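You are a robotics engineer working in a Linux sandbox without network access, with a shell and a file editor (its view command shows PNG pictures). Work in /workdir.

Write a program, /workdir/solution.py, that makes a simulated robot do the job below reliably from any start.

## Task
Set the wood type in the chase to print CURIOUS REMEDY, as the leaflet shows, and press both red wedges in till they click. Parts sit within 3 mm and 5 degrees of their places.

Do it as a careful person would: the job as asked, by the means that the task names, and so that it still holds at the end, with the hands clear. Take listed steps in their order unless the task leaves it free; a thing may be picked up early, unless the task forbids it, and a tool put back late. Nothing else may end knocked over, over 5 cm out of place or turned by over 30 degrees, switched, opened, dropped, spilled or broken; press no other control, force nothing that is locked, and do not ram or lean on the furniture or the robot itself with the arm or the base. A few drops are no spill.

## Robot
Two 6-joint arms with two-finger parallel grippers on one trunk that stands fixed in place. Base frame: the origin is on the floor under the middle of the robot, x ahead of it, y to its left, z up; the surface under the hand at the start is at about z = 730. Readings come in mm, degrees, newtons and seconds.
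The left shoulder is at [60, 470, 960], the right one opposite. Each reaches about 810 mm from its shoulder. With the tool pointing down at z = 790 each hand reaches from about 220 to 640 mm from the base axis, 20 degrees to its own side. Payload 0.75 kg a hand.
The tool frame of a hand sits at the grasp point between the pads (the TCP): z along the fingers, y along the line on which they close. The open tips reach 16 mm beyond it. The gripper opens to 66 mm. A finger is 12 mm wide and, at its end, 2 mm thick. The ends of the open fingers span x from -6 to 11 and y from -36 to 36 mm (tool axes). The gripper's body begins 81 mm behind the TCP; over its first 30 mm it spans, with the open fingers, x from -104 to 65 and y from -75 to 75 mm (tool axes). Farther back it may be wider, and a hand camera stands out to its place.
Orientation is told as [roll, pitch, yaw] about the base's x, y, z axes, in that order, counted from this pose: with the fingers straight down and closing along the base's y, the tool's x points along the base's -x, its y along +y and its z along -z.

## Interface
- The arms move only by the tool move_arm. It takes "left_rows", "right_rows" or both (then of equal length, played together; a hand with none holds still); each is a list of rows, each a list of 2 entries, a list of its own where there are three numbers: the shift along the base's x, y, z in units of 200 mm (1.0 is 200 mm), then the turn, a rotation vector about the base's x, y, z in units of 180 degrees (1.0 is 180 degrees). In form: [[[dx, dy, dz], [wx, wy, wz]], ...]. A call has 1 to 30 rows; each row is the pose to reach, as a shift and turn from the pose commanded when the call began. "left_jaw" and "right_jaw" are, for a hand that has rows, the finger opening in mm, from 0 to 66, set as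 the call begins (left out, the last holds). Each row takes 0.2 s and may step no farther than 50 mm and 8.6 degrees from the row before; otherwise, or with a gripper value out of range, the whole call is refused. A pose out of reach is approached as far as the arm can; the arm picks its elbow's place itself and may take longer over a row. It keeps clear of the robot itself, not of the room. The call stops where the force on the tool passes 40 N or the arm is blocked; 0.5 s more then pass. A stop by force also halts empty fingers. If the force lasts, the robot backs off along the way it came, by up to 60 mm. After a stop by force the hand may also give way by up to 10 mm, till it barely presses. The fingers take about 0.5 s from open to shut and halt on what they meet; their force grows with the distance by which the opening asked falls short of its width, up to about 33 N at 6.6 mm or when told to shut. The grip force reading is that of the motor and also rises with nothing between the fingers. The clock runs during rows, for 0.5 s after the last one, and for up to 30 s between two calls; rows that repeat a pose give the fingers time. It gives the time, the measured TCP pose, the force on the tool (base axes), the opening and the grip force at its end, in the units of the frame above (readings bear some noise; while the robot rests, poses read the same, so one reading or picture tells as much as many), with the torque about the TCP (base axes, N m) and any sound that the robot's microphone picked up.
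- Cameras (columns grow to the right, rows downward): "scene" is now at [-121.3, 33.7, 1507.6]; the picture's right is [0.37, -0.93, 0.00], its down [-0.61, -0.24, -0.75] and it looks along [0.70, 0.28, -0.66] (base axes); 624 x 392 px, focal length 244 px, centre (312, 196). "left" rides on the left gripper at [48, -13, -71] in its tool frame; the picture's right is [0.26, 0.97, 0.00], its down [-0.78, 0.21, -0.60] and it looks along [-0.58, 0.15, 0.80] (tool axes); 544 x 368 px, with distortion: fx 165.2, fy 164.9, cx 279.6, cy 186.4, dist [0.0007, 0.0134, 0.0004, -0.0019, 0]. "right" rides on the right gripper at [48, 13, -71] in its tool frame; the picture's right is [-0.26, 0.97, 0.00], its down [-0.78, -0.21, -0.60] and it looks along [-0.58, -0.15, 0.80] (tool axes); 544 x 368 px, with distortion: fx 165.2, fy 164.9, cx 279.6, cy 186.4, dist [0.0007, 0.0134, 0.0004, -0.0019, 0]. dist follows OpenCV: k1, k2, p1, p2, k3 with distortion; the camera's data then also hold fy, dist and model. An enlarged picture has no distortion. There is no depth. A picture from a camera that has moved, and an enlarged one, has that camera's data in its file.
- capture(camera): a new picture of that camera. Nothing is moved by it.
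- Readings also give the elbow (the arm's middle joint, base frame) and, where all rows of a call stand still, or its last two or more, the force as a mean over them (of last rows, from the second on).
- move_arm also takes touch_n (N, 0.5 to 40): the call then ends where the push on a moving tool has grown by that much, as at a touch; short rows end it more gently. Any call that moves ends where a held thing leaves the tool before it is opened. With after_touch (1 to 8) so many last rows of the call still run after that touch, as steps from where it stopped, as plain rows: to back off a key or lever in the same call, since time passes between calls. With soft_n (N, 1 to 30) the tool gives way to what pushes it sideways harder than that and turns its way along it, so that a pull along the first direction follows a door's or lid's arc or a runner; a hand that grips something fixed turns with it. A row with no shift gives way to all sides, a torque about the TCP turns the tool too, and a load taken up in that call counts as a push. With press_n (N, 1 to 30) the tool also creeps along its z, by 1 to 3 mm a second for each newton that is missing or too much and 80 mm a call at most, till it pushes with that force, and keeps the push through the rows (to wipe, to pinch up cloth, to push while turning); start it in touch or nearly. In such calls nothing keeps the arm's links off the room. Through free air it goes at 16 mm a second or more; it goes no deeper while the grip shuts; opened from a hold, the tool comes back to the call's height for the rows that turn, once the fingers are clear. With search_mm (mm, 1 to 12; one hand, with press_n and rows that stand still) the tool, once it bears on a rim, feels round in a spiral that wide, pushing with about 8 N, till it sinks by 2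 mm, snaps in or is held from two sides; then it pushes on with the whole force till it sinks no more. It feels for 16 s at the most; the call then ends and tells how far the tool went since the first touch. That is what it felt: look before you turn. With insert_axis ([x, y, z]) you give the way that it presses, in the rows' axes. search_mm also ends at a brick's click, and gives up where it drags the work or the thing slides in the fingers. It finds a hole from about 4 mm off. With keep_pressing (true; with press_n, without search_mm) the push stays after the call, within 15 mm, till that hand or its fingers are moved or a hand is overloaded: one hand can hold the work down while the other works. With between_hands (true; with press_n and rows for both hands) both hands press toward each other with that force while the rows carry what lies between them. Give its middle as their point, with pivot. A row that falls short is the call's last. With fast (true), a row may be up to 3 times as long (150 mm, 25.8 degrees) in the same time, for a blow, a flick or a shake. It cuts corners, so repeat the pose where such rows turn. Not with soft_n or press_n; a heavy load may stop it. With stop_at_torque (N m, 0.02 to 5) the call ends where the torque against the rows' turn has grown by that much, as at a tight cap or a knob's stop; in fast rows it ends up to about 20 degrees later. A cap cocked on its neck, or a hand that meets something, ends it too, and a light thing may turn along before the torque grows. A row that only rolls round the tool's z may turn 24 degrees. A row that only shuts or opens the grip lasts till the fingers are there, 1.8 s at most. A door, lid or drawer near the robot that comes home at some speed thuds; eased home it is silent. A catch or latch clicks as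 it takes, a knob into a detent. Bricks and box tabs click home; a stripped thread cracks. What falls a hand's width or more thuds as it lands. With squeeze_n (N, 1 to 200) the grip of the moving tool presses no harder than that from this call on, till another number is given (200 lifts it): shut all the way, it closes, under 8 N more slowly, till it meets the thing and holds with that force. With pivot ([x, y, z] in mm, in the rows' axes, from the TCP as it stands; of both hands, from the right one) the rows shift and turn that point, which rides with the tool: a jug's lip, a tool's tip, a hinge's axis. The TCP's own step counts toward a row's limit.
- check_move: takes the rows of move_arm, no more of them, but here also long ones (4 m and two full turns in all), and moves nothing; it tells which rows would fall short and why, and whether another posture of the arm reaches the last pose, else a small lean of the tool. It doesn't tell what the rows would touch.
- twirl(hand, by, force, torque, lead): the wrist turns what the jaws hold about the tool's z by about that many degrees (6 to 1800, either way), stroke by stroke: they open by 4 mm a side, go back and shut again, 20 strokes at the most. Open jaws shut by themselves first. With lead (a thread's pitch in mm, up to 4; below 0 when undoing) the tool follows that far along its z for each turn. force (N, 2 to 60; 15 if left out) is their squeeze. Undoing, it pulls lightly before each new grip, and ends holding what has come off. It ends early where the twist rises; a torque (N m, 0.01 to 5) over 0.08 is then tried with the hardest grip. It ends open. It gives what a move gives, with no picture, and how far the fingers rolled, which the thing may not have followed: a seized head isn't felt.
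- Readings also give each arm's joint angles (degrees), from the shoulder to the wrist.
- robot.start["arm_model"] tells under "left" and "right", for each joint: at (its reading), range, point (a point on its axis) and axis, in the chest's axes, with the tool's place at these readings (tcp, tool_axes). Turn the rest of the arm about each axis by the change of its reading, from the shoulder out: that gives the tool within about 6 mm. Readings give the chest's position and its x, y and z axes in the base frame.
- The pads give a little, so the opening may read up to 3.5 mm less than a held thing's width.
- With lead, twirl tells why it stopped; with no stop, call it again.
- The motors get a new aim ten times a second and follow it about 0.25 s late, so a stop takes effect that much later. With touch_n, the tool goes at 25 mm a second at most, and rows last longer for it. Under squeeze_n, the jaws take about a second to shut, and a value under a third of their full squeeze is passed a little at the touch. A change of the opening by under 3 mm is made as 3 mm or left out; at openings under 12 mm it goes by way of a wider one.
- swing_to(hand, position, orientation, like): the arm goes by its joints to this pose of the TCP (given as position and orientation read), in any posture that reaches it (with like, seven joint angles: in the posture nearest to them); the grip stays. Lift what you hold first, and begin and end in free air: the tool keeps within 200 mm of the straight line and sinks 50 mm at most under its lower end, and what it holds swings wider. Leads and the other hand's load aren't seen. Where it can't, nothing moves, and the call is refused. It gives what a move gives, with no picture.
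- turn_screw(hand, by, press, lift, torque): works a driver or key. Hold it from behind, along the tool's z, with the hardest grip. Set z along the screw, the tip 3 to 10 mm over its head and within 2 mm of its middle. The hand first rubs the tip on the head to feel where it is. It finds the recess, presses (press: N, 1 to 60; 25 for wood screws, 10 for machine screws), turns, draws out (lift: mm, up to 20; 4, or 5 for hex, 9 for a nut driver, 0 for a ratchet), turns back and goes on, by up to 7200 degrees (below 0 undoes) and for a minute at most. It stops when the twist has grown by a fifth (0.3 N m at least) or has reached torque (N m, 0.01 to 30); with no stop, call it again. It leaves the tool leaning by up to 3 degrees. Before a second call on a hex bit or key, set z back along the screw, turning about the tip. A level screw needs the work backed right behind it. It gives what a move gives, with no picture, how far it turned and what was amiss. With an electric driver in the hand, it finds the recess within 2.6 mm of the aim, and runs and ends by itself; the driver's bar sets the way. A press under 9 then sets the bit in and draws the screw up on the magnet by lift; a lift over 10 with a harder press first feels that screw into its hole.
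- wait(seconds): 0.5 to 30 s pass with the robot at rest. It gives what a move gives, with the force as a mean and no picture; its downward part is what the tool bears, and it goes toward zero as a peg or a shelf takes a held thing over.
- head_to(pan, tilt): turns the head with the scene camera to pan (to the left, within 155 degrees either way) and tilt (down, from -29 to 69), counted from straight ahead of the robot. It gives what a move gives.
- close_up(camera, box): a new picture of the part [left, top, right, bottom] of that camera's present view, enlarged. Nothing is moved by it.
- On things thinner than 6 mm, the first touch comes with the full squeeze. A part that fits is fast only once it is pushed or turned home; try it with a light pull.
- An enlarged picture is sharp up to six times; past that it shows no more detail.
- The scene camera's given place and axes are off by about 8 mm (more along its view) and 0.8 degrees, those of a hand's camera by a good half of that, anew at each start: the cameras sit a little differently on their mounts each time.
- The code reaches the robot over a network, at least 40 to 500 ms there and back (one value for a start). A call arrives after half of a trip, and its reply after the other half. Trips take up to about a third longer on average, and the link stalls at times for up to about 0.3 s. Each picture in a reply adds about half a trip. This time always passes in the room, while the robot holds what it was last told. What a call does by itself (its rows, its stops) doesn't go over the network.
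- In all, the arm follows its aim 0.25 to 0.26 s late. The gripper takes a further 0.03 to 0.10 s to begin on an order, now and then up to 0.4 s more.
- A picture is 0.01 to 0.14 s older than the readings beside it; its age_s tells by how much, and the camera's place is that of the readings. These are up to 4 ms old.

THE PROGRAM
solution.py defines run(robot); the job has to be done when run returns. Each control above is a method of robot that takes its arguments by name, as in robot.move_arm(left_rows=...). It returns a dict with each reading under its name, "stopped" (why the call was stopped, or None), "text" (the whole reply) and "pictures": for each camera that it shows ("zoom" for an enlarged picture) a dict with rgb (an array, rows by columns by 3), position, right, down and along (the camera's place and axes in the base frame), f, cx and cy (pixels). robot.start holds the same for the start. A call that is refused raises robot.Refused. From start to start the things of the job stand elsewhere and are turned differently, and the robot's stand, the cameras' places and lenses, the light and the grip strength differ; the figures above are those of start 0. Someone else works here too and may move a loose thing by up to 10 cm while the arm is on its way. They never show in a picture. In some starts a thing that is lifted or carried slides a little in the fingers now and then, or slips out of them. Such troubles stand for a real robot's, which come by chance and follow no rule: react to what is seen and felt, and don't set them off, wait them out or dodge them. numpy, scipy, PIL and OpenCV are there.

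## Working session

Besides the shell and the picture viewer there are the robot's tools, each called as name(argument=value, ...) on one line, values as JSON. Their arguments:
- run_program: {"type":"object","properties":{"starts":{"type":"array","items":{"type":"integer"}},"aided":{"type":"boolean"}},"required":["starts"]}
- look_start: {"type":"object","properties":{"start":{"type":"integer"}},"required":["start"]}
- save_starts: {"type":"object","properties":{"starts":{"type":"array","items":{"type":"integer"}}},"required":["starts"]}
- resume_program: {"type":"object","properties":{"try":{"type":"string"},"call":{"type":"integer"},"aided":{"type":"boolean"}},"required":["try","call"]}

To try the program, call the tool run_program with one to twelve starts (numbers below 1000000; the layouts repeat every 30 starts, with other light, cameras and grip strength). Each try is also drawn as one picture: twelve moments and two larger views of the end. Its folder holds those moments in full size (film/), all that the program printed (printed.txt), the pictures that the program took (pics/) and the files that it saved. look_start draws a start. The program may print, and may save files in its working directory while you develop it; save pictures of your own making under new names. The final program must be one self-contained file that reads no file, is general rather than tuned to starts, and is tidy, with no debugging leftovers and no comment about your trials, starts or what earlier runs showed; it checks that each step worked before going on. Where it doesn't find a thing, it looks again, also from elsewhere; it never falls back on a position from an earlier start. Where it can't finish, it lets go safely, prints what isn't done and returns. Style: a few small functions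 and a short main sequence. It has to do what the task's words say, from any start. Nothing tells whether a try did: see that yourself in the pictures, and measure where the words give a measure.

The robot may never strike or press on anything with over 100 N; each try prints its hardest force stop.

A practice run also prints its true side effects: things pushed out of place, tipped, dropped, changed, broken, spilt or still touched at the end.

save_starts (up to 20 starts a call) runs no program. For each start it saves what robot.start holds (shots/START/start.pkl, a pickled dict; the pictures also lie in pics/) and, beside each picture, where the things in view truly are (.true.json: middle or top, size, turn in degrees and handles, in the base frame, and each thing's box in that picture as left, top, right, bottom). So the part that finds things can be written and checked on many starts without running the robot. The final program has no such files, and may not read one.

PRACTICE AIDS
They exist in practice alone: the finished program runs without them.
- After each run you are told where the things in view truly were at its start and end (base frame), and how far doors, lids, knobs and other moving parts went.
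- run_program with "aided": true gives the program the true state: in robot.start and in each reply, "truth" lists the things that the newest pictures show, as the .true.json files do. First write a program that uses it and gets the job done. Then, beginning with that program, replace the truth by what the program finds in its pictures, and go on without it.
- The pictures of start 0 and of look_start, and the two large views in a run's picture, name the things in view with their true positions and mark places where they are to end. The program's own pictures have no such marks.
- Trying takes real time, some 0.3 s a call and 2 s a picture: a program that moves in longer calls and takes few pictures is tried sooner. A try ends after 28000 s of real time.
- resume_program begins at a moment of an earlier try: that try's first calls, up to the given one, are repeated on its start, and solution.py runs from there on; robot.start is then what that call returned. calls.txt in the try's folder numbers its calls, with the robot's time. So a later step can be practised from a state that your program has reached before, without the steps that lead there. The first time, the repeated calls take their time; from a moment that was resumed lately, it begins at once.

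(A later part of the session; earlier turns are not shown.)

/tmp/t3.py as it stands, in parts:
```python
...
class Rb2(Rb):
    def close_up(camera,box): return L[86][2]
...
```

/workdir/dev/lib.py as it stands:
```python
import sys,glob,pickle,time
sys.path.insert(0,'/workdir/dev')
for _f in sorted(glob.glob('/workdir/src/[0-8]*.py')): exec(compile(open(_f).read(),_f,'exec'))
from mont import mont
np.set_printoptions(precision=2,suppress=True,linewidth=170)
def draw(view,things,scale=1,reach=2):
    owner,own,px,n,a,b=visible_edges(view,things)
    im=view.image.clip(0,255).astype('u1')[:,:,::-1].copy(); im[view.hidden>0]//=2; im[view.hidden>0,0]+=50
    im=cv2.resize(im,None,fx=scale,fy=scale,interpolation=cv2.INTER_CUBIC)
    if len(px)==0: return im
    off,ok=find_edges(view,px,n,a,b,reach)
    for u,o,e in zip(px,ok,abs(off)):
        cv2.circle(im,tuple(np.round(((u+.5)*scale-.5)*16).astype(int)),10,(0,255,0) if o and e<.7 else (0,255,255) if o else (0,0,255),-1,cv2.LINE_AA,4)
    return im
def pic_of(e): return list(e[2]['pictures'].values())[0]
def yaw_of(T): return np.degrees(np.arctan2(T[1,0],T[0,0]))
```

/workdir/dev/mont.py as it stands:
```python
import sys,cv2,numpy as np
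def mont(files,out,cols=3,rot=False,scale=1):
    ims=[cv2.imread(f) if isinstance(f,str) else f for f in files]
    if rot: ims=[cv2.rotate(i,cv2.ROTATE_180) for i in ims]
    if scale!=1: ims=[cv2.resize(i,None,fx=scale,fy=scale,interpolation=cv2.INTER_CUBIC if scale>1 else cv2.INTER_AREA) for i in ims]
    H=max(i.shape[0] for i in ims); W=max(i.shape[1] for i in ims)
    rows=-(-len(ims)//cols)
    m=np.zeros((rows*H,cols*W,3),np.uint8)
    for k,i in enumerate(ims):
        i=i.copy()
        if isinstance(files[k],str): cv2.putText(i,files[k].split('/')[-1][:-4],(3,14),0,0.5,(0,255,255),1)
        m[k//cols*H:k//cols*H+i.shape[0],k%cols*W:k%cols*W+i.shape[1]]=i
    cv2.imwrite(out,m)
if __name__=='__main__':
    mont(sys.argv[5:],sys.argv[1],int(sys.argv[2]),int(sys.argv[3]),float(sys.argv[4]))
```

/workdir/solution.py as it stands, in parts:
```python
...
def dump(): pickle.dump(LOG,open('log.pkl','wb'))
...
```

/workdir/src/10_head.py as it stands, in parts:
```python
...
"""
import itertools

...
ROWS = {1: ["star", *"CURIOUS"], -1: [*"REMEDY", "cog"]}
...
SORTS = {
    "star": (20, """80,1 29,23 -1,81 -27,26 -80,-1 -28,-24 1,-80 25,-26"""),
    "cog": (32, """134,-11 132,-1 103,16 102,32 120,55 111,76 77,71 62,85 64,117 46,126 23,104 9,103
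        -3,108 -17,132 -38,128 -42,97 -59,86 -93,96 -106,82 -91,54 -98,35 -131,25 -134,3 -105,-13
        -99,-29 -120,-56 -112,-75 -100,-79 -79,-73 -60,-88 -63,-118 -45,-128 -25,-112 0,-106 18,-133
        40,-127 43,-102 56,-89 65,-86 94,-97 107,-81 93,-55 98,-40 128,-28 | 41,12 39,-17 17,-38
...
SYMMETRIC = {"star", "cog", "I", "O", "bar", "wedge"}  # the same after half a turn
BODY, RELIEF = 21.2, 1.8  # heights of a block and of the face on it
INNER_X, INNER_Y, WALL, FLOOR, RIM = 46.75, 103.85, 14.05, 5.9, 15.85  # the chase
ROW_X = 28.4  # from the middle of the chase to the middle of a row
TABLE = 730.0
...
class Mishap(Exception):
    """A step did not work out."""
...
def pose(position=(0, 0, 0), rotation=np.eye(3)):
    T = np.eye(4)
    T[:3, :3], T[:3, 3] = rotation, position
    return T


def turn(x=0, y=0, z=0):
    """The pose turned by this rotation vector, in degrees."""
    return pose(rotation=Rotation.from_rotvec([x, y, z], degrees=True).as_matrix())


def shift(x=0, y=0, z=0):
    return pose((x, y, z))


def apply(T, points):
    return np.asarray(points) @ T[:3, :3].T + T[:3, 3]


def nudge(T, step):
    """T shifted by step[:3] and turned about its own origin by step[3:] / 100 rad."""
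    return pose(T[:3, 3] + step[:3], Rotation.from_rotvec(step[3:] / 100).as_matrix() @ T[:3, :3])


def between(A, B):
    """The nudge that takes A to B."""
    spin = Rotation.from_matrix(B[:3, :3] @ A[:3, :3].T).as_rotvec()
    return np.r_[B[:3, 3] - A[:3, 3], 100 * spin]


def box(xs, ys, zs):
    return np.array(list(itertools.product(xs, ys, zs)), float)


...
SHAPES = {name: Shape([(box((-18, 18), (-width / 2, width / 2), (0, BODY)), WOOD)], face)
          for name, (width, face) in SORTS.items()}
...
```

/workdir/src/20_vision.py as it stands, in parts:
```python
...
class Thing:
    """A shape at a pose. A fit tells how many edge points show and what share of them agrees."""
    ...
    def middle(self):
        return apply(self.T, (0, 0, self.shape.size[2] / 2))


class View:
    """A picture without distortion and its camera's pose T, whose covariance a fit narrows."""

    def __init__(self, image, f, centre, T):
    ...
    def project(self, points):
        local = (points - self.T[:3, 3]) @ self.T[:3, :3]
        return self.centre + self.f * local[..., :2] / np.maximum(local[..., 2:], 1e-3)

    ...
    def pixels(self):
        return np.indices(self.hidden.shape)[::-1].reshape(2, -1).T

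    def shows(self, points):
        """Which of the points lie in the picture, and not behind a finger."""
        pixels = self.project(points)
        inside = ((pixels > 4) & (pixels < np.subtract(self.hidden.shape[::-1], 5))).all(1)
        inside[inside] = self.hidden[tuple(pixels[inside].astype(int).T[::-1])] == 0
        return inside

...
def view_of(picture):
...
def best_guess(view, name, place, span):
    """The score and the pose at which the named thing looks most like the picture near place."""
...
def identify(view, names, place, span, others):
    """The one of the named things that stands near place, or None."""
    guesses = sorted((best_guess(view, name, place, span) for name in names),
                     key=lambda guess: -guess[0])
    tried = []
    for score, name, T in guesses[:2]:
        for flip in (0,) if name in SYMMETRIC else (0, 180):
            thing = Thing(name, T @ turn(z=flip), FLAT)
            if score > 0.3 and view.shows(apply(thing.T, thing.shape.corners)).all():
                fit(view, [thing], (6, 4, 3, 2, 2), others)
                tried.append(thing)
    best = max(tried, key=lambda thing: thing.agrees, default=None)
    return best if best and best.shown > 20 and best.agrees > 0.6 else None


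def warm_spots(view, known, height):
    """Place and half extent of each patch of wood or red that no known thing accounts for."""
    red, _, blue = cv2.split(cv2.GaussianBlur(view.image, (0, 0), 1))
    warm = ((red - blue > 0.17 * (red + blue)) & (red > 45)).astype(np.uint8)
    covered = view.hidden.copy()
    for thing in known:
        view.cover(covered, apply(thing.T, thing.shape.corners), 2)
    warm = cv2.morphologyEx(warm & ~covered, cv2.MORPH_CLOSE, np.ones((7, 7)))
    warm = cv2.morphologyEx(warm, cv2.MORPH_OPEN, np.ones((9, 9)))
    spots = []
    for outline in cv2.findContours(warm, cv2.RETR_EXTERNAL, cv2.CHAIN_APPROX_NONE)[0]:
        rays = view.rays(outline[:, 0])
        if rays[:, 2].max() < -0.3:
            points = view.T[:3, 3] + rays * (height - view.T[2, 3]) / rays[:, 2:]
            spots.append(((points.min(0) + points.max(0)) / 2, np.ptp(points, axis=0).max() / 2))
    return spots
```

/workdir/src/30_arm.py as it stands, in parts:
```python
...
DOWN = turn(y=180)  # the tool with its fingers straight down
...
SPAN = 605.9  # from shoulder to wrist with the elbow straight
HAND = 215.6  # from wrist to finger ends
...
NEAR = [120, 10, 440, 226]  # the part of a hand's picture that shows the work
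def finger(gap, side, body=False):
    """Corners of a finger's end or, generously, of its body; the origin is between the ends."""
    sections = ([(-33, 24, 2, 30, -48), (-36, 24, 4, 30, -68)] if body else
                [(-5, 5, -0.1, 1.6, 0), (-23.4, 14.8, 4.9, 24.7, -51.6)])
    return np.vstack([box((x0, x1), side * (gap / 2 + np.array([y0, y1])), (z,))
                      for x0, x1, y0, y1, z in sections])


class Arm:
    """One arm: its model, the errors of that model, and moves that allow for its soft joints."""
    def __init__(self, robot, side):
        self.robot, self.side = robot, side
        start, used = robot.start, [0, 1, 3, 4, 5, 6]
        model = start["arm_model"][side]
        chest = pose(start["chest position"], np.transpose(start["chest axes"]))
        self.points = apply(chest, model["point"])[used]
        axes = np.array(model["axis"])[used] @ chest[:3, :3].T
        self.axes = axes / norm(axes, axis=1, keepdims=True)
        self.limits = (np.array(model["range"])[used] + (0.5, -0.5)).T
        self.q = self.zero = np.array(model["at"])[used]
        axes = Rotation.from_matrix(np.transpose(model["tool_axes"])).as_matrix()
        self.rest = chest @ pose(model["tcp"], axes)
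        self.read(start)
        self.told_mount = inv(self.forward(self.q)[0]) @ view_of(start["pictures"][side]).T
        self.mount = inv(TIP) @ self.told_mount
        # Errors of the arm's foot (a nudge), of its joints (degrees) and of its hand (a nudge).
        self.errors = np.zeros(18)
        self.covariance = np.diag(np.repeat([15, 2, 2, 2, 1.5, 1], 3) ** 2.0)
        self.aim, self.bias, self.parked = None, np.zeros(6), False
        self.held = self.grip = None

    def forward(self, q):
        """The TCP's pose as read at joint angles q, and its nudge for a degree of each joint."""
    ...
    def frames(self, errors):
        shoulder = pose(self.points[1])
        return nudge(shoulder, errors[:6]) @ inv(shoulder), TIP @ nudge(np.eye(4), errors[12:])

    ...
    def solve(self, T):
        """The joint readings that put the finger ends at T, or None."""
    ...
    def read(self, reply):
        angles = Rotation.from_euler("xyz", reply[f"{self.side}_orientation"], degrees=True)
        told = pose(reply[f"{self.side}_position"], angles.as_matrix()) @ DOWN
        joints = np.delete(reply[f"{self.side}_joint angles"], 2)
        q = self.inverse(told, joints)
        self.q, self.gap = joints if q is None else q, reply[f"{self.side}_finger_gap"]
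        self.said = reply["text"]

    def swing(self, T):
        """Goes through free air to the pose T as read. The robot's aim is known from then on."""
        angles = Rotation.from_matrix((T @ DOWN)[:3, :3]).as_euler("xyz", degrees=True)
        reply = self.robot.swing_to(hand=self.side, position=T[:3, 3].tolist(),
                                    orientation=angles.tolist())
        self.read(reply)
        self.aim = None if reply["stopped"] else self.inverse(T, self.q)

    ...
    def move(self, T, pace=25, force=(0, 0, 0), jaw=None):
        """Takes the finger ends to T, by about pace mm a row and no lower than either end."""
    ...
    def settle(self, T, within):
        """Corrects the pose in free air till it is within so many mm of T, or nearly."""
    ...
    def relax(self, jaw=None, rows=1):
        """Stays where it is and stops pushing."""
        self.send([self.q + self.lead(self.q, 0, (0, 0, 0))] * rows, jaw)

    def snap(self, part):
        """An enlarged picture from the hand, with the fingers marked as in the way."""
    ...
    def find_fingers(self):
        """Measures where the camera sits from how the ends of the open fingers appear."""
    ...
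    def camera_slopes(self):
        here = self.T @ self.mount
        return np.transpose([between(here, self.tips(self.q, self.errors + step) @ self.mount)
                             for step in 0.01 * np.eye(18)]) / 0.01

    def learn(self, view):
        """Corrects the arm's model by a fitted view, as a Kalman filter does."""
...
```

View /tmp/m.png

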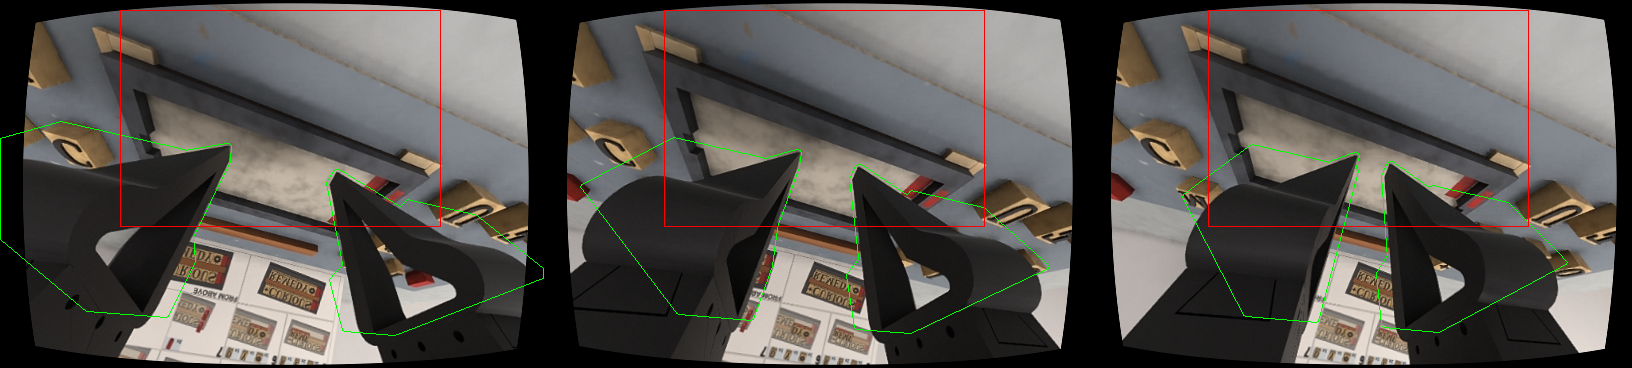

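```bash
cd /workdir/src && sed -i 's/\[(-33, 24, 2, 30, -48), (-36, 24, 4, 30, -68)\]/[(-26, 17, 5, 25, -53), (-35, 22, 6, 30, -68)]/' 30_arm.py && cat > 40_bench.py <<'E'
# ---------------------------------------------------------------- keeping track of the parts

ROUGH = np.array([2, 2, 0.02, 0.02, 0.02, 3])  # as the head camera alone knows a thing
ZONE = np.array([530.0, 0, TABLE + 10])  # the middle of the strip that the hands can reach


class Bench:
    """The robot and what it knows: the chase, the parts set in it and the loose ones."""

    def __init__(self, robot):
        self.robot = robot
        self.arms = [Arm(robot, "left"), Arm(robot, "right")]
        self.chase = self.head = self.outline = None
        self.loose, self.set = [], []

    @property
    def level(self):
        return self.chase.T[2, 3]

    @property
    def things(self):
        return [self.chase, *self.set, *self.loose]

    def missing(self):
        names = ["bar", *ROWS[1], *ROWS[-1], "wedge", "wedge"]
        for thing in self.set + self.loose:
            names.remove(thing.name)
        return names

    def park(self, arm):
        """Takes a hand up and aside, clear of the work and of the head's view."""
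        home = shift(290, 580 * np.sign(arm.points[1, 1]), 1000) @ DOWN
        if arm.aim is None:
            arm.swing(shift(z=max(0, 930 - arm.T[2, 3])) @ arm.forward(arm.q)[0])
        if not arm.parked:
            if arm.T[2, 3] < 860:
                arm.move(shift(z=50) @ arm.T)
            arm.move(home, pace=40)
        arm.parked = True

    def head_view(self, place, zoom=5):
        """An enlarged picture of that place from the head."""
        size = np.array(self.head.hidden.shape[::-1])
        middle = np.clip(self.head.project(place), size / zoom / 2, size - size / zoom / 2)
        part = np.r_[middle - size / zoom / 2, middle + size / zoom / 2].round().astype(int)
        view = view_of(self.robot.close_up(camera="scene", box=part.tolist())["pictures"]["zoom"])
        view.T = self.head.T
        return view

    def find_chase(self):
        """Finds the chase, which from then on fixes the head's pose and the board's level."""
        for pan in (0, 30, -30):
            self.robot.head_to(pan=pan, tilt=45)
            self.head = view_of(self.robot.capture(camera="scene")["pictures"]["scene"])
            rough = best_guess(self.head, "chase", ZONE, 450)[2][:3, 3]
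            view = self.head_view(rough)
            chase = Thing("chase", best_guess(view, "chase", rough, 15)[2],
                          np.array([10, 10, 4, 0.01, 0.01, 10]))
            view.covariance = np.diag(np.repeat([8, 1.4], 3) ** 2)
            if fit(view, [chase], (12, 8, 5, 3, 2, 2)) > 0.5:
                self.chase, self.head.T, chase.slack = chase, view.T, FIXED
                return
        raise Mishap("the chase was not found")

    def check(self, view, reaches):
        """Fits the known things to a view. Loose ones that are not where they were are dropped."""
        things = self.things
        before = [thing.T for thing in things]
        share = fit(view, things, reaches)
        for thing, T in zip(things, before):
            if thing.shown < 25 or thing.agrees < 0.4 or share < 0.35:
                thing.T = T
        return share

    def add_strays(self, view):
        """Looks in a view for the parts that are missing."""
        for place, span in warm_spots(view, self.set + self.loose, self.level + 12):
            place[2] = self.level
            if min(norm((place - arm.points[1])[:2]) for arm in self.arms) > 800:
                continue
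            while True:
                names = {name for name in self.missing() if SHAPES[name].radius < 2 * span + 5}
                thing = names and identify(view, sorted(names), place, span, self.things)
                if not thing or any(norm(thing.middle - t.middle) < 12 for t in self.loose):
                    break
                thing.slack = ROUGH
                self.loose.append(thing)
                if span < thing.shape.radius + 10:
                    break

    def survey(self):
        """Finds all loose parts anew with the head camera."""
        for arm in self.arms:
            self.park(arm)
        doubtful = list(self.loose)
        places = [ZONE + (0, y, 0) for y in range(-520, 521, 260)]
        views = []
        for place in sorted(places, key=lambda place: norm(place - self.chase.middle)):
            if not doubtful and not self.missing():
                break
            views.append(self.head_view(place))
            for thing in [t for t in doubtful if views[-1].shows(apply(t.T, t.shape.corners)).all()]:
                doubtful.remove(thing)
                trial = Thing(thing.name, thing.T, ROUGH)
                fit(views[-1], [trial], (4, 3, 2), [t for t in self.things if t is not thing])
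                if trial.agrees < 0.5:
                    self.loose.remove(thing)
            for view in views if self.missing() else ():
                self.add_strays(view)
        if self.outline is None:
            corners = np.vstack([apply(thing.T, thing.shape.corners) for thing in self.things])
            self.outline = ConvexHull(corners[:, :2]).equations

    def look(self, arm, wanted):
        """Takes a picture from the hand, and corrects by it the arm, the parts and the grip."""
        view = arm.snap(NEAR)
        slopes, guess = arm.camera_slopes(), view.T
        view.covariance = slopes @ arm.covariance @ slopes.T
        if arm.held:
            arm.held.T = arm.T @ inv(arm.grip)
        spread = view.f * np.sqrt(view.covariance.diagonal().max()) / 100
        reaches = [r for r in (60, 45, 32, 24, 17) if r < 3 * spread] + [12, 8, 5, 3, 2, 2]
        draws = np.random.default_rng(0).multivariate_normal(np.zeros(6), view.covariance, 15)
        for draw in [np.zeros(6), *draws]:
            view.T = nudge(guess, draw)
            if self.check(view, reaches) > 0.35:
                break
        else:
            raise Mishap(f"the {arm.side} hand's picture does not fit")
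        arm.learn(view)
        for thing in self.loose:
            if thing.agrees > 0.5 and thing.shown > 40 and thing.slack is ROUGH:
                thing.slack = KNOWN
        for thing in self.loose:
            if thing.agrees < 0.3 and thing.shown > 50 or thing is wanted and thing.agrees < 0.45:
                raise Mishap(f"the {thing.name} is not where it was")
        if arm.held:
            arm.grip = inv(arm.held.T) @ arm.T


E
cat > 50_plan.py <<'E'
# ---------------------------------------------------------------- choosing grips and routes

DEPTH = 7.0  # how far the finger ends reach below a part's top
HOVER = 45.0  # how far parts are lifted


class Grips:
    """Ways to hold a part: poses of the finger ends in its frame, with their widths and costs."""

    def __init__(self, name):
        size, rows = SHAPES[name].size, []
        for yaw, lean, roll in itertools.product((90, -90) if name == "bar" else (90, -90, 0, 180),
                                                 range(-25, 46, 5), range(-20, 21, 5)):
            width = size[0] if abs(yaw) == 90 else size[1]
            depth = DEPTH + width / 2 * np.tan(np.radians(abs(roll))) + max(0, abs(lean) - 20) / 12
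            along = -45 * np.sign(yaw) if name == "bar" else 0
            T = shift(0, along, size[2] - depth) @ turn(z=yaw) @ turn(x=roll) @ turn(y=-lean) @ DOWN
            cost = (lean / 25) ** 2 + (roll / 8) ** 2 + (abs(yaw) != 90) + 0.3 * (lean < 0)
            rows.append((T, width, cost, abs(yaw) == 90 and roll == 0 and -20 <= lean <= 30))
        self.poses, self.widths, self.costs, self.for_setting = map(np.array, zip(*rows))
        self.openings = np.minimum(self.widths + 16, 66)
        shell = np.vstack([box((-22, 22), (-75, -40, 0, 40, 75), (-94,)),
                           box((45, 62), (-25, 25), (-87,)), box((-109, -60), (-30, 30), (-100,))])
        self.shells = np.array([apply(T, np.vstack([shell, finger_shell(opening)]))
                                for T, opening in zip(self.poses, self.openings)])


def finger_shell(gap):
    """Points on the outside of the open fingers."""
    ends = np.array([finger(gap, side).reshape(2, 4, 3) for side in (-1, 1)])
    return np.vstack([(1 - s) * ends[:, 0] + s * ends[:, 1] for s in (0, 0.15, 0.3, 0.5, 1)]
                     ).reshape(-1, 3)


def relief_map(bench, leave_out):
    """A function that gives the height of whatever stands at or beside points of the bench."""
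    heights = np.full((600, 1000), bench.level, np.float32)
    for thing in sorted(bench.things, key=lambda thing: thing.middle[2]):
        if thing is not leave_out:
            corners = apply(thing.T, thing.shape.corners)
            outline = cv2.convexHull((corners[:, 1::-1] / 2 + (500, 0)).round().astype(np.int32))
            cv2.fillConvexPoly(heights, outline, corners[:, 2].max() + RELIEF + 2)
    heights = cv2.dilate(heights, np.ones((5, 5)))
    return lambda points: heights[(points[..., 0] / 2 + 0.5).astype(int).clip(0, 599),
                                  (points[..., 1] / 2 + 500.5).astype(int).clip(0, 999)]


def grip_costs(bench, grips, T, height=None):
    """For each arm and grip, how awkward it is with the part at T; infinite if it cannot be."""
    tools, costs = T @ grips.poses, []
    for arm in bench.arms:
        foot, _ = arm.frames(arm.errors)
        wrists = tools[:, :3, 3] - HAND * tools[:, :3, 2] - apply(foot, arm.points[1])
        bend = np.degrees(np.arccos(np.minimum(norm(wrists, axis=1) / SPAN, 1)))
        rise = bend + np.degrees(np.arcsin(wrists[:, 2] / norm(wrists, axis=1))) + arm.errors[7]
        spare = np.minimum(bend - 9, rise - 10.5)
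        costs.append(np.where(spare > 0, np.maximum(0, 8 - spare) ** 2 / 16, np.inf))
    costs = np.array(costs)
    if height:
        usable = np.flatnonzero(np.isfinite(costs).any(0))
        points = apply(T, grips.shells[usable])
        costs[:, usable[(points[..., 2] < height(points) + 1).any(1)]] = np.inf
    return costs


def free_spots(bench, thing, height):
    """Poses among the parts, on the bare board, at which this part can be put down."""
    size = thing.shape.size / 2 + 8
    footprint = box(np.linspace(-size[0], size[0], 7), np.linspace(-size[1], size[1], 9), (0,))
    for x, y, yaw in itertools.product(range(300, 700, 20), range(-400, 600, 25), range(0, 360, 45)):
        if (bench.outline @ (x, y, 1)).max() < -5:
            T = shift(x, y, bench.level) @ turn(z=yaw)
            if height(apply(T, footprint)).max() < bench.level + 1:
                yield T


def route(bench, thing, seat):
    """The next leg of a part's best way to its seat: cost, arm, grip, width, opening and goal."""
    grips, height = Grips(thing.name), relief_map(bench, thing)
    seats = [seat, seat @ turn(z=180)] if thing.name in SYMMETRIC else [seat]
    start = grip_costs(bench, grips, thing.T, height) + grips.costs
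    finish = [np.where(grips.for_setting, grip_costs(bench, grips, T), np.inf) for T in seats]
    goals, costs = seats, np.array(finish)
    if (start + costs).min() > 5:
        spots = list(free_spots(bench, thing, height))
        there = np.array([grip_costs(bench, grips, T, height) for T in spots])
        there = there.reshape(-1, *start.shape)
        for _ in range(2):
            rest = 3 + (there + grips.costs + costs.min(0)).min((1, 2))
            goals, costs = seats + spots, np.r_[finish, there + rest[:, None, None]]
    total = start + costs
    for index in np.argsort(total, axis=None)[:300]:
        g, a, k = np.unravel_index(index, total.shape)
        ends = [shift(z=z) @ T @ grips.poses[k] for T in (thing.T, goals[g]) for z in (0, HOVER)]
        if total[g, a, k] < np.inf and all(bench.arms[a].solve(T) is not None for T in ends):
            return Leg(total[g, a, k], thing, bench.arms[a], grips.poses[k], grips.widths[k],
                       grips.openings[k], goals[g], g < len(seats))
    return None


E
sed -i 's/^import itertools$/import itertools\nfrom collections import namedtuple/' 10_head.py
sed -i 's/^HOVER = 45.0.*/&\nLeg = namedtuple("Leg", "cost thing arm grip width opening goal last")/' 50_plan.py
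cat > 60_job.py <<'E'
# ---------------------------------------------------------------- handling the parts

def note(*words):
    pass


def pick(bench, leg):
    """Grips the part, lifts it and sees how it sits in the fingers."""
    arm, thing = leg.arm, leg.thing
    arm.bias *= 0
    arm.move(shift(z=HOVER) @ thing.T @ leg.grip, pace=35, jaw=leg.opening)
    bench.look(arm, thing)
    grasp = thing.T @ leg.grip
    if norm(between(arm.T, shift(z=HOVER) @ grasp)[:3]) > 8:
        arm.move(shift(z=HOVER - 10) @ grasp)
        bench.look(arm, thing)
        grasp = thing.T @ leg.grip
    arm.move(shift(z=14) @ grasp, pace=10)
    arm.settle(shift(z=14) @ grasp, 2)
    arm.move(grasp, pace=4)
    note("down", between(grasp, arm.T))
    if norm(between(arm.T, grasp)[:3]) > 5:
        raise Mishap(f"the fingers did not get down beside the {thing.name}")
    arm.settle(grasp, 1.2)
    note("settled", between(grasp, arm.T))
    arm.relax(jaw=0, rows=3)
    note("shut", between(grasp, arm.T), arm.gap)
    if not -5 < arm.gap - leg.width < 6:
        raise Mishap(f"the fingers did not shut on the {thing.name}")
    arm.held, arm.grip, thing.slack = thing, inv(thing.T) @ arm.T, LOOSE
    arm.grip[:2, 3] -= arm.grip[:2, 1] * (arm.grip[:2, 1] @ (arm.grip - leg.grip)[:2, 3])
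    arm.move(shift(z=HOVER) @ arm.T, pace=10)
    note("lifted", arm.gap)


def carry(arm, T, **how):
    """Takes the held part to T."""
    arm.move(T @ arm.grip, **how)


def let_go(bench, arm, opening):
    thing = arm.held
    arm.relax()
    thing.T, arm.held = arm.T @ inv(arm.grip), None
    arm.relax(jaw=opening, rows=2)
    arm.move(shift(z=10) @ arm.T, pace=4)
    arm.move(shift(z=HOVER - 10) @ arm.T, pace=12)


def put_down(bench, leg):
    arm, thing = leg.arm, leg.thing
    carry(arm, shift(z=HOVER) @ leg.goal)
    bench.look(arm, thing)
    note("grip", between(leg.grip, arm.grip))
    carry(arm, shift(z=8) @ leg.goal, pace=10)
    carry(arm, shift(z=-2) @ leg.goal, pace=3, force=(0, 0, -1.5))
    note("put", between(leg.goal, arm.T @ inv(arm.grip)))
    let_go(bench, arm, leg.opening)
    thing.T, thing.slack = shift(*thing.T[:2, 3], bench.level) @ pose(rotation=leg.goal[:3, :3]), FLAT
    bench.look(arm, thing)
    thing.slack = ROUGH


def seat_part(bench, leg, seat, side):
    """Lowers the held part beside its seat, one edge first, and slides it till it drops in."""
    arm, thing, chase = leg.arm, leg.thing, bench.chase.T
    flip = inv(seat) @ leg.goal
    ahead = np.sign(leg.grip[1, 3] * flip[1, 1]) if thing.name == "bar" else -1

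    def at(x, y, z, tilt=0, yaw=0):
        return seat @ shift(side * x, -ahead * y, z) @ turn(y=-side * tilt, z=yaw) @ flip

    def push(x, y, z):
        return chase[:3, :3] @ (-side * x, ahead * y, -z)

    def off():
        return between(np.eye(4), inv(seat) @ arm.T @ inv(arm.grip) @ inv(flip))

    tilt, room = (6, 3) if thing.name == "bar" else (3, 0 if thing.name == "wedge" else 3.5)
    carry(arm, at(2.5, room, HOVER - FLOOR, tilt))
    bench.look(arm, thing)
    note("grip", between(leg.grip, arm.grip))
    carry(arm, at(2.5, room + 1, 27, tilt), pace=6)
    arm.settle(at(2.5, room + 1, 27, tilt) @ arm.grip, 2)
    carry(arm, at(2.5, room, 16, tilt), pace=4)
    arm.settle(at(2.5, room, 16, tilt) @ arm.grip, 1.2)
    note("above", off())
    bench.look(arm, thing)
    note("seen", off())
    carry(arm, at(2.5, room, 8, tilt), pace=3, force=push(0, 0, 1))
    note("rest", off())
    carry(arm, at(-1.5, 0 if thing.name == "bar" else room, 6, tilt), pace=1.5, force=push(2, 2 * (thing.name == "bar"), 2))
    note("slid", off())
    carry(arm, at(0, 0 if thing.name == "bar" else room, -1), pace=2, force=push(0, 0, 3))
    note("sunk", off())
    carry(arm, at(0, -1, -1), pace=1.5, force=push(0, 2, 1))
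    note("home", off())
    arm.relax()
    bench.look(arm, thing)
    note("seen", off())
    let_go(bench, arm, leg.width + 12)
    thing.T, thing.slack = leg.goal, LOOSE
    bench.look(arm, thing)
    note("left", between(np.eye(4), inv(seat) @ thing.T @ inv(flip)))
    thing.slack = KNOWN
    bench.loose.remove(thing)
    bench.set.append(thing)


def seats():
    """Each part in the leaflet's order, with its seat in the chase and the side of its row."""
    yield "bar", shift(z=FLOOR), 1
    for side, names in ROWS.items():
        edge = -INNER_Y
        for name in names:
            width = SORTS[name][0]
            yield name, shift(side * ROW_X, edge + width / 2, FLOOR), side
            edge += width
    for side in ROWS:
        yield "wedge", shift(side * ROW_X, INNER_Y - 8.5, FLOOR), side


def set_part(bench, name, seat, side):
    for _ in range(8):
        legs = [route(bench, thing, seat) for thing in bench.loose if thing.name == name]
        leg = min(filter(None, legs), key=lambda leg: leg.cost, default=None)
        if leg is None:
            raise Mishap(f"no {name} is in reach")
        note("LEG", name, leg.arm.side, leg.cost, leg.thing.T[:3, 3], "->", leg.goal[:3, 3], (leg.thing.T @ leg.grip)[:3, 2])
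        for arm in bench.arms:
            if arm is not leg.arm:
                bench.park(arm)
        try:
            pick(bench, leg)
        except Mishap as mishap:
            note("MISHAP", mishap)
            if leg.arm.held:
                raise
            leg.arm.relax(jaw=leg.opening)
            bench.survey()
            continue
        if leg.last:
            return seat_part(bench, leg, seat, side)
        put_down(bench, leg)


def run(robot):
    bench = Bench(robot)
    for arm in bench.arms:
        bench.park(arm)
        note("fingers", arm.find_fingers())
    bench.find_chase()
    bench.survey()
    note("missing", bench.missing())
    for name, seat, side in list(seats())[:3]:
        set_part(bench, name, bench.chase.T @ seat, side)
E
cat > 90_dev.py <<'E'


# ================================================================ development only
import pickle, time, traceback, sys
np.set_printoptions(precision=1, suppress=True, linewidth=200)
LOG, NOTES, BENCH = [], [], []
class Logged:
    def __init__(s, robot): s.robot = robot; s.start = robot.start; s.Refused = robot.Refused; LOG.append(('start', {}, robot.start))
    def __getattr__(s, name):
        def f(**kw):
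            r = getattr(s.robot, name)(**kw); LOG.append((name, kw, r)); return r
        return f
def note(*words):
    NOTES.append('%4d ' % (len(LOG) - 1) + ' '.join('%.2f' % w if isinstance(w, float) else str(w) for w in words))
_look, _init, _run = Bench.look, Bench.__init__, run
STATES = []
def _snap(b, tag):
    STATES.append((len(LOG) - 1, tag, [(t.name, t.T, t.shown, t.agrees, t in b.set) for t in b.things if t], [(a.q, a.errors, a.mount, a.gap, a.T) for a in b.arms]))
def look(self, arm, *a, **k):
    try: return _look(self, arm, *a, **k)
    finally: _snap(self, arm.side)
def init(self, robot): _init(self, robot); BENCH.append(self)
Bench.look, Bench.__init__ = look, init
def run(robot):
    t0 = time.process_time()
    try: _run(Logged(robot))
    except Exception:
        NOTES.append(traceback.format_exc()); print('CRASH', traceback.format_exc()[-300:])
    _snap(BENCH[0], 'end')
    NOTES.append('cpu %.0f' % (time.process_time() - t0))
    open('notes.txt', 'w').write('\n'.join(NOTES) + '\n')
    pickle.dump((LOG, STATES), open('log.pkl', 'wb'))
E
cat > /workdir/build.sh <<'E'
#!/bin/sh
cd /workdir && if [ "$1" = final ]; then cat src/[0-8]*.py > solution.py; else cat src/[0-9]*.py > solution.py; fi && python3 -m py_compile solution.py && rm -rf __pycache__
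E
chmod +x /workdir/build.sh; /workdir/build.sh; wc /workdir/solution.py
```

```text
 1045  6278 51027 /workdir/solution.py
```

run_program(starts=[0], aided=true)

```text
start 0: the program ran to its end; ended at 75 s after 14 calls; force stops 0; side effects: none; picture: runs/013_start0/film.png
truly, at the start (base frame, mm): spacing bar middle [625.0, 195.0, 747.0], turned -89.0 degrees; star type block middle [606.0, 365.0, 753.0], turned 85.0 degrees; letter c block middle [528.0, 15.0, 753.0], turned -88.0 degrees; letter u block middle [450.0, 15.0, 753.0], turned -92.0 degrees; letter r block middle [528.0, -51.0, 753.0], turned -83.0 degrees; letter i block middle [606.0, 431.0, 753.0], turned -94.0 degrees; letter o block middle [528.0, 497.0, 753.0], turned -97.0 degrees; letter u block middle [450.0, 365.0, 753.0], turned -92.0 degrees; letter s block middle [450.0, -51.0, 753.0], turned 97.0 degrees; letter r block middle [528.0, 431.0, 753.0], turned -84.0 degrees; letter e block middle [450.0, 431.0, 753.0], turned 85.0 degrees; letter m block middle [606.0, 15.0, 753.0], turned -91.0 degrees; letter e block middle [528.0, -117.0, 753.0], turned -83.0 degrees; letter d block middle [450.0, 497.0, 753.0], turned 96.0 degrees; letter y block middle [450.0, -117.0, 753.0], turned -88.0 degrees; cog type block middle [528.0, 365.0, 753.0], turned -88.0 degrees
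truly, at the end (base frame, mm): spacing bar middle [625.0, 195.0, 747.0], turned -89.0 degrees; star type block middle [606.0, 365.0, 753.0], turned 85.0 degrees; letter c block middle [528.0, 15.0, 753.0], turned -88.0 degrees; letter u block middle [450.0, 15.0, 753.0], turned -92.0 degrees; letter r block middle [528.0, -51.0, 753.0], turned -83.0 degrees; letter i block middle [606.0, 431.0, 753.0], turned -94.0 degrees; letter o block middle [528.0, 497.0, 753.0], turned -97.0 degrees; letter u block middle [450.0, 365.0, 753.0], turned -92.0 degrees; letter s block middle [450.0, -51.0, 753.0], turned 97.0 degrees; letter r block middle [528.0, 431.0, 753.0], turned -84.0 degrees; letter e block middle [450.0, 431.0, 753.0], turned 85.0 degrees; letter m block middle [606.0, 15.0, 753.0], turned -91.0 degrees; letter e block middle [528.0, -117.0, 753.0], turned -83.0 degrees; letter d block middle [450.0, 497.0, 753.0], turned 96.0 degrees; letter y block middle [450.0, -117.0, 753.0], turned -88.0 degrees; cog type block middle [528.0, 365.0, 753.0], turned -88.0 degrees
CRASH        ~~~~^^^^^^^^^^^^^^^
  File "solution.py", line 1013, in run
    set_part(bench, name, bench.chase.T @ seat, side)
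    ~~~~~~~~^^^^^^^^^^^^^^^^^^^^^^^^^^^^^^^^^^^^^^^^^
  File "solution.py", line 985, in set_part
    raise Mishap(f"no {name} is in reach")
<run_path>.Mishap: no bar is in reach
```

```bash
cd /workdir && cat $(ls -d runs/* | tail -1)/notes.txt
```

```text
   3 fingers 0.55
   6 fingers 0.88
  14 missing ['bar']
Traceback (most recent call last):
  File "solution.py", line 1039, in run
    try: _run(Logged(robot))
         ~~~~^^^^^^^^^^^^^^^
  File "solution.py", line 1013, in run
    set_part(bench, name, bench.chase.T @ seat, side)
    ~~~~~~~~^^^^^^^^^^^^^^^^^^^^^^^^^^^^^^^^^^^^^^^^^
  File "solution.py", line 985, in set_part
    raise Mishap(f"no {name} is in reach")
<run_path>.Mishap: no bar is in reach

cpu 63
```

```bash
cd /workdir && cat >> dev/lib.py <<'E'
class Replay:
    class Refused(Exception): pass
    def __init__(s,run):
        s.LOG,s.STATES=pickle.load(open(run+'/log.pkl','rb')); s.start=s.LOG[0][2]; s.i=0
    def __getattr__(s,name):
        def f(**kw):
            s.i+=1
            if s.i>=len(s.LOG) or s.LOG[s.i][0]!=name: raise EOFError((s.i,name))
            return s.LOG[s.i][2]
        return f
def last_run(): return sorted(glob.glob('/workdir/runs/*'))[-1]
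E
cat > /tmp/t4.py <<'E'
exec(open('/workdir/dev/lib.py').read())
R=Replay(sys.argv[1] if len(sys.argv)>1 else last_run()); b=Bench(R)
for a in b.arms: b.park(a); a.find_fingers()
t=time.time(); b.find_chase(); print(time.time()-t)
_id=identify; _fit=fit
def identify(view,names,place,span,others):
    t=time.time(); r=_id(view,names,place,span,others); print(place,round(span),r and (r.name,round(r.agrees,2)),round(time.time()-t,1),FITS); FITS.clear(); return r
FITS=[]
def fit(view,things,*a):
    r=_fit(view,things,*a); FITS.append('%s %.2f'%(things[0].name,things[0].agrees)); return r
V=[]; _hv=b.head_view
b.head_view=lambda *a:(V.append(_hv(*a)),V[-1])[1]
try: b.survey()
except EOFError: pass
mont([draw(v,b.things) for v in V[:4]],'/tmp/m.png',2)
E
python3 /tmp/t4.py | head -40
```

```text
2.4911773204803467
[425.84 304.37 743.24] 15 None 1.2 ['cog 0.26']
[448.56 437.79 743.24] 24 ('E', np.float64(0.84)) 1.4 ['E 0.84', 'E 0.55', 'R 0.42', 'R 0.48']
[449.69 372.43 743.24] 24 ('U', np.float64(0.86)) 1.5 ['U 0.86', 'U 0.54', 'D 0.62', 'D 0.55']
[452.78  22.88 743.24] 24 None 1.4 []
[465.92 291.26 743.24] 13 None 1.1 ['wedge 0.13']
[470.68 310.39 743.24] 11 None 1.0 ['wedge 0.14']
[519.36 291.88 743.24] 15 None 1.2 []
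[528.18 311.35 743.24] 12 None 1.1 ['star 0.15', 'C 0.12', 'C 0.17']
[525.87 438.96 743.24] 24 ('R', np.float64(0.84)) 1.5 ['R 0.84', 'R 0.52', 'E 0.56', 'E 0.44']
[525.68 501.24 743.24] 25 None 1.4 []
[527.81 372.59 743.24] 26 ('cog', np.float64(0.86)) 1.5 ['cog 0.86', 'star 0.36']
[530.74  23.38 743.24] 26 None 1.4 []
[604.2  439.32 743.24] 25 ('I', np.float64(0.78)) 1.4 ['I 0.78', 'E 0.43', 'E 0.33']
[605.15 373.76 743.24] 27 ('star', np.float64(0.78)) 1.3 ['star 0.78', 'C 0.13', 'C 0.08']
[608.37  25.51 743.24] 26 None 1.2 []
[621.73 203.76 743.24] 110 None 4.0 ['wedge 0.16', 'U 0.14', 'U 0.09']
[610.53 505.08 743.24] 27 ('wedge', np.float64(0.67)) 1.3 ['wedge 0.67', 'C 0.11', 'C 0.14']
[745.6  128.77 743.24] 63 None 2.3 ['wedge 0.28', 'C 0.11', 'C 0.11']
[748.99 335.22 743.24] 60 None 2.4 ['U 0.10', 'U 0.10']
[425.83 304.36 743.24] 15 None 1.0 []
[452.77  22.88 743.24] 24 None 1.2 []
[465.91 291.25 743.24] 13 None 1.0 ['wedge 0.12']
[470.67 310.39 743.24] 11 None 1.0 ['wedge 0.10']
[519.34 291.88 743.24] 15 None 1.0 []
[528.17 311.34 743.24] 12 None 0.9 ['C 0.12', 'C 0.17']
[525.67 501.23 743.24] 25 None 1.2 []
[530.73  23.38 743.24] 26 None 1.1 []
[608.36  25.5  743.24] 26 None 1.2 []
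[621.72 203.75 743.24] 110 None 3.9 ['wedge 0.25', 'U 0.14', 'U 0.09']
[745.58 128.76 743.24] 63 None 2.4 ['wedge 0.28', 'C 0.11', 'C 0.11']
[748.97 335.22 743.24] 60 None 2.2 ['U 0.10', 'U 0.10']
[ 453.08 -109.58  743.24] 24 ('Y', np.float64(0.77)) 1.2 ['Y 0.77', 'Y 0.45', 'E 0.35', 'E 0.40']
[452.62  23.13 743.24] 24 ('U', np.float64(0.86)) 1.1 ['U 0.86', 'U 0.55', 'D 0.61', 'D 0.57']
[453.36 -43.52 743.24] 25 ('S', np.float64(0.81)) 1.0 ['S 0.81', 'S 0.60', 'E 0.42', 'E 0.40']
[ 531.08 -108.55  743.24] 25 ('E', np.float64(0.78)) 0.9 ['E 0.78', 'E 0.51', 'R 0.48', 'R 0.38']
[530.83 -42.9  743.24] 25 ('R', np.float64(0.84)) 0.8 ['R 0.84', 'R 0.50', 'D 0.65', 'D 0.52']
[531.12  23.25 743.24] 25 ('C', np.float64(0.92)) 0.6 ['C 0.92', 'C 0.53', 'O 0.64']
[608.32  24.09 743.24] 26 ('M', np.float64(0.83)) 0.5 ['M 0.83', 'M 0.56', 'D 0.47', 'D 0.30']
[621.68 181.45 743.24] 88 None 0.9 []
```

View /tmp/m.png

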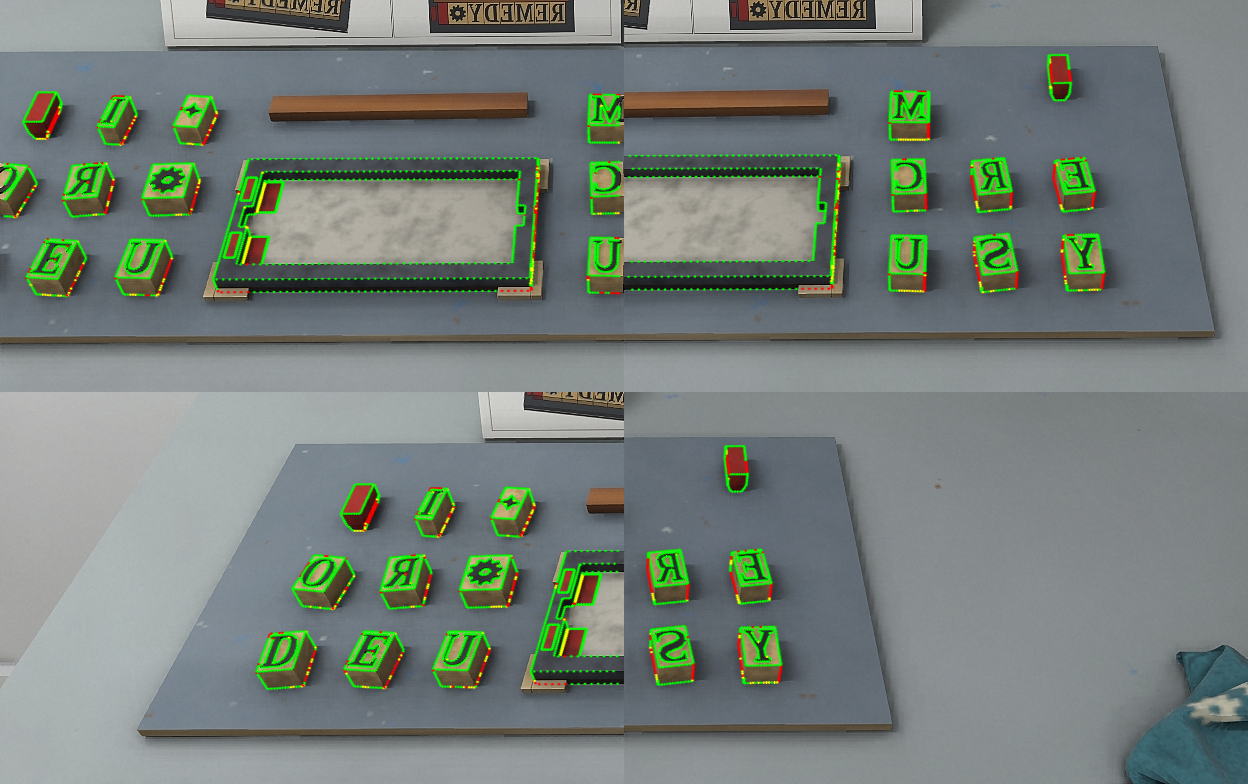

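```bash
cd /workdir/src && python3 - <<'E'
s=open('40_bench.py').read()
i=s.index('    def add_strays('); j=s.index('        if self.outline is None:')
s=s[:i]+'''    def add_strays(self, views):
        """Looks in the views for the parts that are missing, at the likeliest spots first."""
        spots = [(view, *spot) for view in views
                 for spot in warm_spots(view, self.set + self.loose, self.level + 12)]
        for view, place, span in sorted(spots, key=lambda s: min(abs(s[2] - 26), abs(s[2] - 110))):
            place[2] = self.level
            for _ in range(1 + int(span / 35)):
                names = set(self.missing())
                if span < 35 and any(norm((t.middle - place)[:2]) < 12 for t in self.loose):
                    break
                thing = (identify(view, names & {"bar"} if span > 70 else (), place, 40, self.things)
                         or identify(view, names - {"bar"}, place, span - 10, self.things))
                if not thing or any(norm(thing.middle - t.middle) < 12 for t in self.loose):
                    break
                thing.slack = ROUGH
                self.loose.append(thing)

    def survey(self):
        """Checks with the head camera that the loose parts are in place, and finds the others."""
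        for arm in self.arms:
            self.park(arm)
        views = [self.head_view(ZONE + (0, y, 0)) for y in range(-480, 481, 240)]
        for thing in list(self.loose):
            view = min(views, key=lambda v: norm(v.project(thing.middle) - v.pixels().mean(0)))
            trial = Thing(thing.name, thing.T, ROUGH)
            fit(view, [trial], (4, 3, 2), [t for t in self.things if t is not thing])
            if not trial.convincing:
                self.loose.remove(thing)
        self.add_strays(views)
'''+s[j:]
open('40_bench.py','w').write(s)
s=open('20_vision.py').read()
s=s.replace('''        return apply(self.T, (0, 0, self.shape.size[2] / 2))
''','''        return apply(self.T, (0, 0, self.shape.size[2] / 2))

    @property
    def convincing(self):
        return self.shown > 20 and self.agrees > (0.66 if self.shape.loops else 0.5)
''')
s=s.replace("return best if best and best.shown > 20 and best.agrees > 0.6 else None","return best if best and best.convincing else None")
s=s.replace("for score, name, T in guesses[:2]:","for _, name, T in guesses[:3]:").replace("if score > 0.3 and view.shows","if view.shows")
s=s.replace("            spots.append(((points.min(0) + points.max(0)) / 2, np.ptp(points, axis=0).max() / 2))\n    return spots","            spots.append(((points.min(0) + points.max(0)) / 2, np.ptp(points, axis=0).max() / 2))\n    return [(place, span) for place, span in spots if 16 < span < 160]")
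open('20_vision.py','w').write(s)
E
cd .. && ./build.sh
```

```text
(no output)
```

run_program(starts=[0], aided=true)

```text
start 0: the program ran to its end; ended at 76 s after 48 calls; force stops 0; side effects: none; picture: runs/014_start0/film.png
truly, at the start (base frame, mm): spacing bar middle [625.0, 195.0, 747.0], turned -89.0 degrees; star type block middle [606.0, 365.0, 753.0], turned 85.0 degrees; letter c block middle [528.0, 15.0, 753.0], turned -88.0 degrees; letter u block middle [450.0, 15.0, 753.0], turned -92.0 degrees; letter r block middle [528.0, -51.0, 753.0], turned -83.0 degrees; letter i block middle [606.0, 431.0, 753.0], turned -94.0 degrees; letter o block middle [528.0, 497.0, 753.0], turned -97.0 degrees; letter u block middle [450.0, 365.0, 753.0], turned -92.0 degrees; letter s block middle [450.0, -51.0, 753.0], turned 97.0 degrees; letter r block middle [528.0, 431.0, 753.0], turned -84.0 degrees; letter e block middle [450.0, 431.0, 753.0], turned 85.0 degrees; letter m block middle [606.0, 15.0, 753.0], turned -91.0 degrees; letter e block middle [528.0, -117.0, 753.0], turned -83.0 degrees; letter d block middle [450.0, 497.0, 753.0], turned 96.0 degrees; letter y block middle [450.0, -117.0, 753.0], turned -88.0 degrees; cog type block middle [528.0, 365.0, 753.0], turned -88.0 degrees
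truly, at the end (base frame, mm): spacing bar middle [602.0, 217.0, 747.0], turned -89.0 degrees; star type block middle [606.0, 365.0, 753.0], turned 85.0 degrees; letter c block middle [528.0, 15.0, 753.0], turned -88.0 degrees; letter u block middle [450.0, 15.0, 753.0], turned -92.0 degrees; letter r block middle [528.0, -51.0, 753.0], turned -83.0 degrees; letter i block middle [606.0, 431.0, 753.0], turned -94.0 degrees; letter o block middle [528.0, 497.0, 753.0], turned -97.0 degrees; letter u block middle [450.0, 365.0, 753.0], turned -92.0 degrees; letter s block middle [450.0, -51.0, 753.0], turned 97.0 degrees; letter r block middle [528.0, 431.0, 753.0], turned -84.0 degrees; letter e block middle [450.0, 431.0, 753.0], turned 85.0 degrees; letter m block middle [606.0, 15.0, 753.0], turned -91.0 degrees; letter e block middle [528.0, -117.0, 753.0], turned -83.0 degrees; letter d block middle [450.0, 497.0, 753.0], turned 96.0 degrees; letter y block middle [450.0, -117.0, 753.0], turned -88.0 degrees; cog type block middle [528.0, 365.0, 753.0], turned -88.0 degrees
CRASH g)
    ~~~~~~~~~~^^^^^^^^^^^^
  File "solution.py", line 1031, in look
    try: return _look(self, arm, *a, **k)
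                ~~~~~^^^^^^^^^^^^^^^^^^^^
  File "solution.py", line 750, in look
    raise Mishap(f"the {thing.name} is not where it was")
<run_path>.Mishap: the bar is not where it was
```

```bash
cd /workdir && cat $(ls -d runs/* | tail -1)/notes.txt
```

```text
   3 fingers 0.55
   6 fingers 0.86
  14 missing []
  14 LEG bar left 1.47 [627.3 204.3 743.3] -> [497.  198.2 749.2] [ 0.  -0.3 -0.9]
  17 MISHAP the bar is not where it was
  25 LEG bar left 6.67 [626.8 204.1 743.3] -> [600.  225.  743.3] [ 0.1 -0.2 -1. ]
  31 down [-0.4 -1.3  3.1  0.1  0.3 -0.2]
  37 settled [ 2.1  0.9  3.  -0.5 -0.6  0.2]
  38 shut [ 2.2  1.   3.  -0.5 -0.8 -0.1] 18.80
  39 lifted 18.80
  41 grip [-2.2  0.5  2.3  2.4 10.3  2.8]
  43 put [ 1.8  2.   0.2 -0.   0.2  0.2]
Traceback (most recent call last):
  File "solution.py", line 1037, in run
    try: _run(Logged(robot))
         ~~~~^^^^^^^^^^^^^^^
  File "solution.py", line 1011, in run
    set_part(bench, name, bench.chase.T @ seat, side)
    ~~~~~~~~^^^^^^^^^^^^^^^^^^^^^^^^^^^^^^^^^^^^^^^^^
  File "solution.py", line 999, in set_part
    put_down(bench, leg)
    ~~~~~~~~^^^^^^^^^^^^
  File "solution.py", line 915, in put_down
    bench.look(arm, thing)
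    ~~~~~~~~~~^^^^^^^^^^^^
  File "solution.py", line 1031, in look
    try: return _look(self, arm, *a, **k)
                ~~~~~^^^^^^^^^^^^^^^^^^^^
  File "solution.py", line 750, in look
    raise Mishap(f"the {thing.name} is not where it was")
<run_path>.Mishap: the bar is not where it was

cpu 20
```

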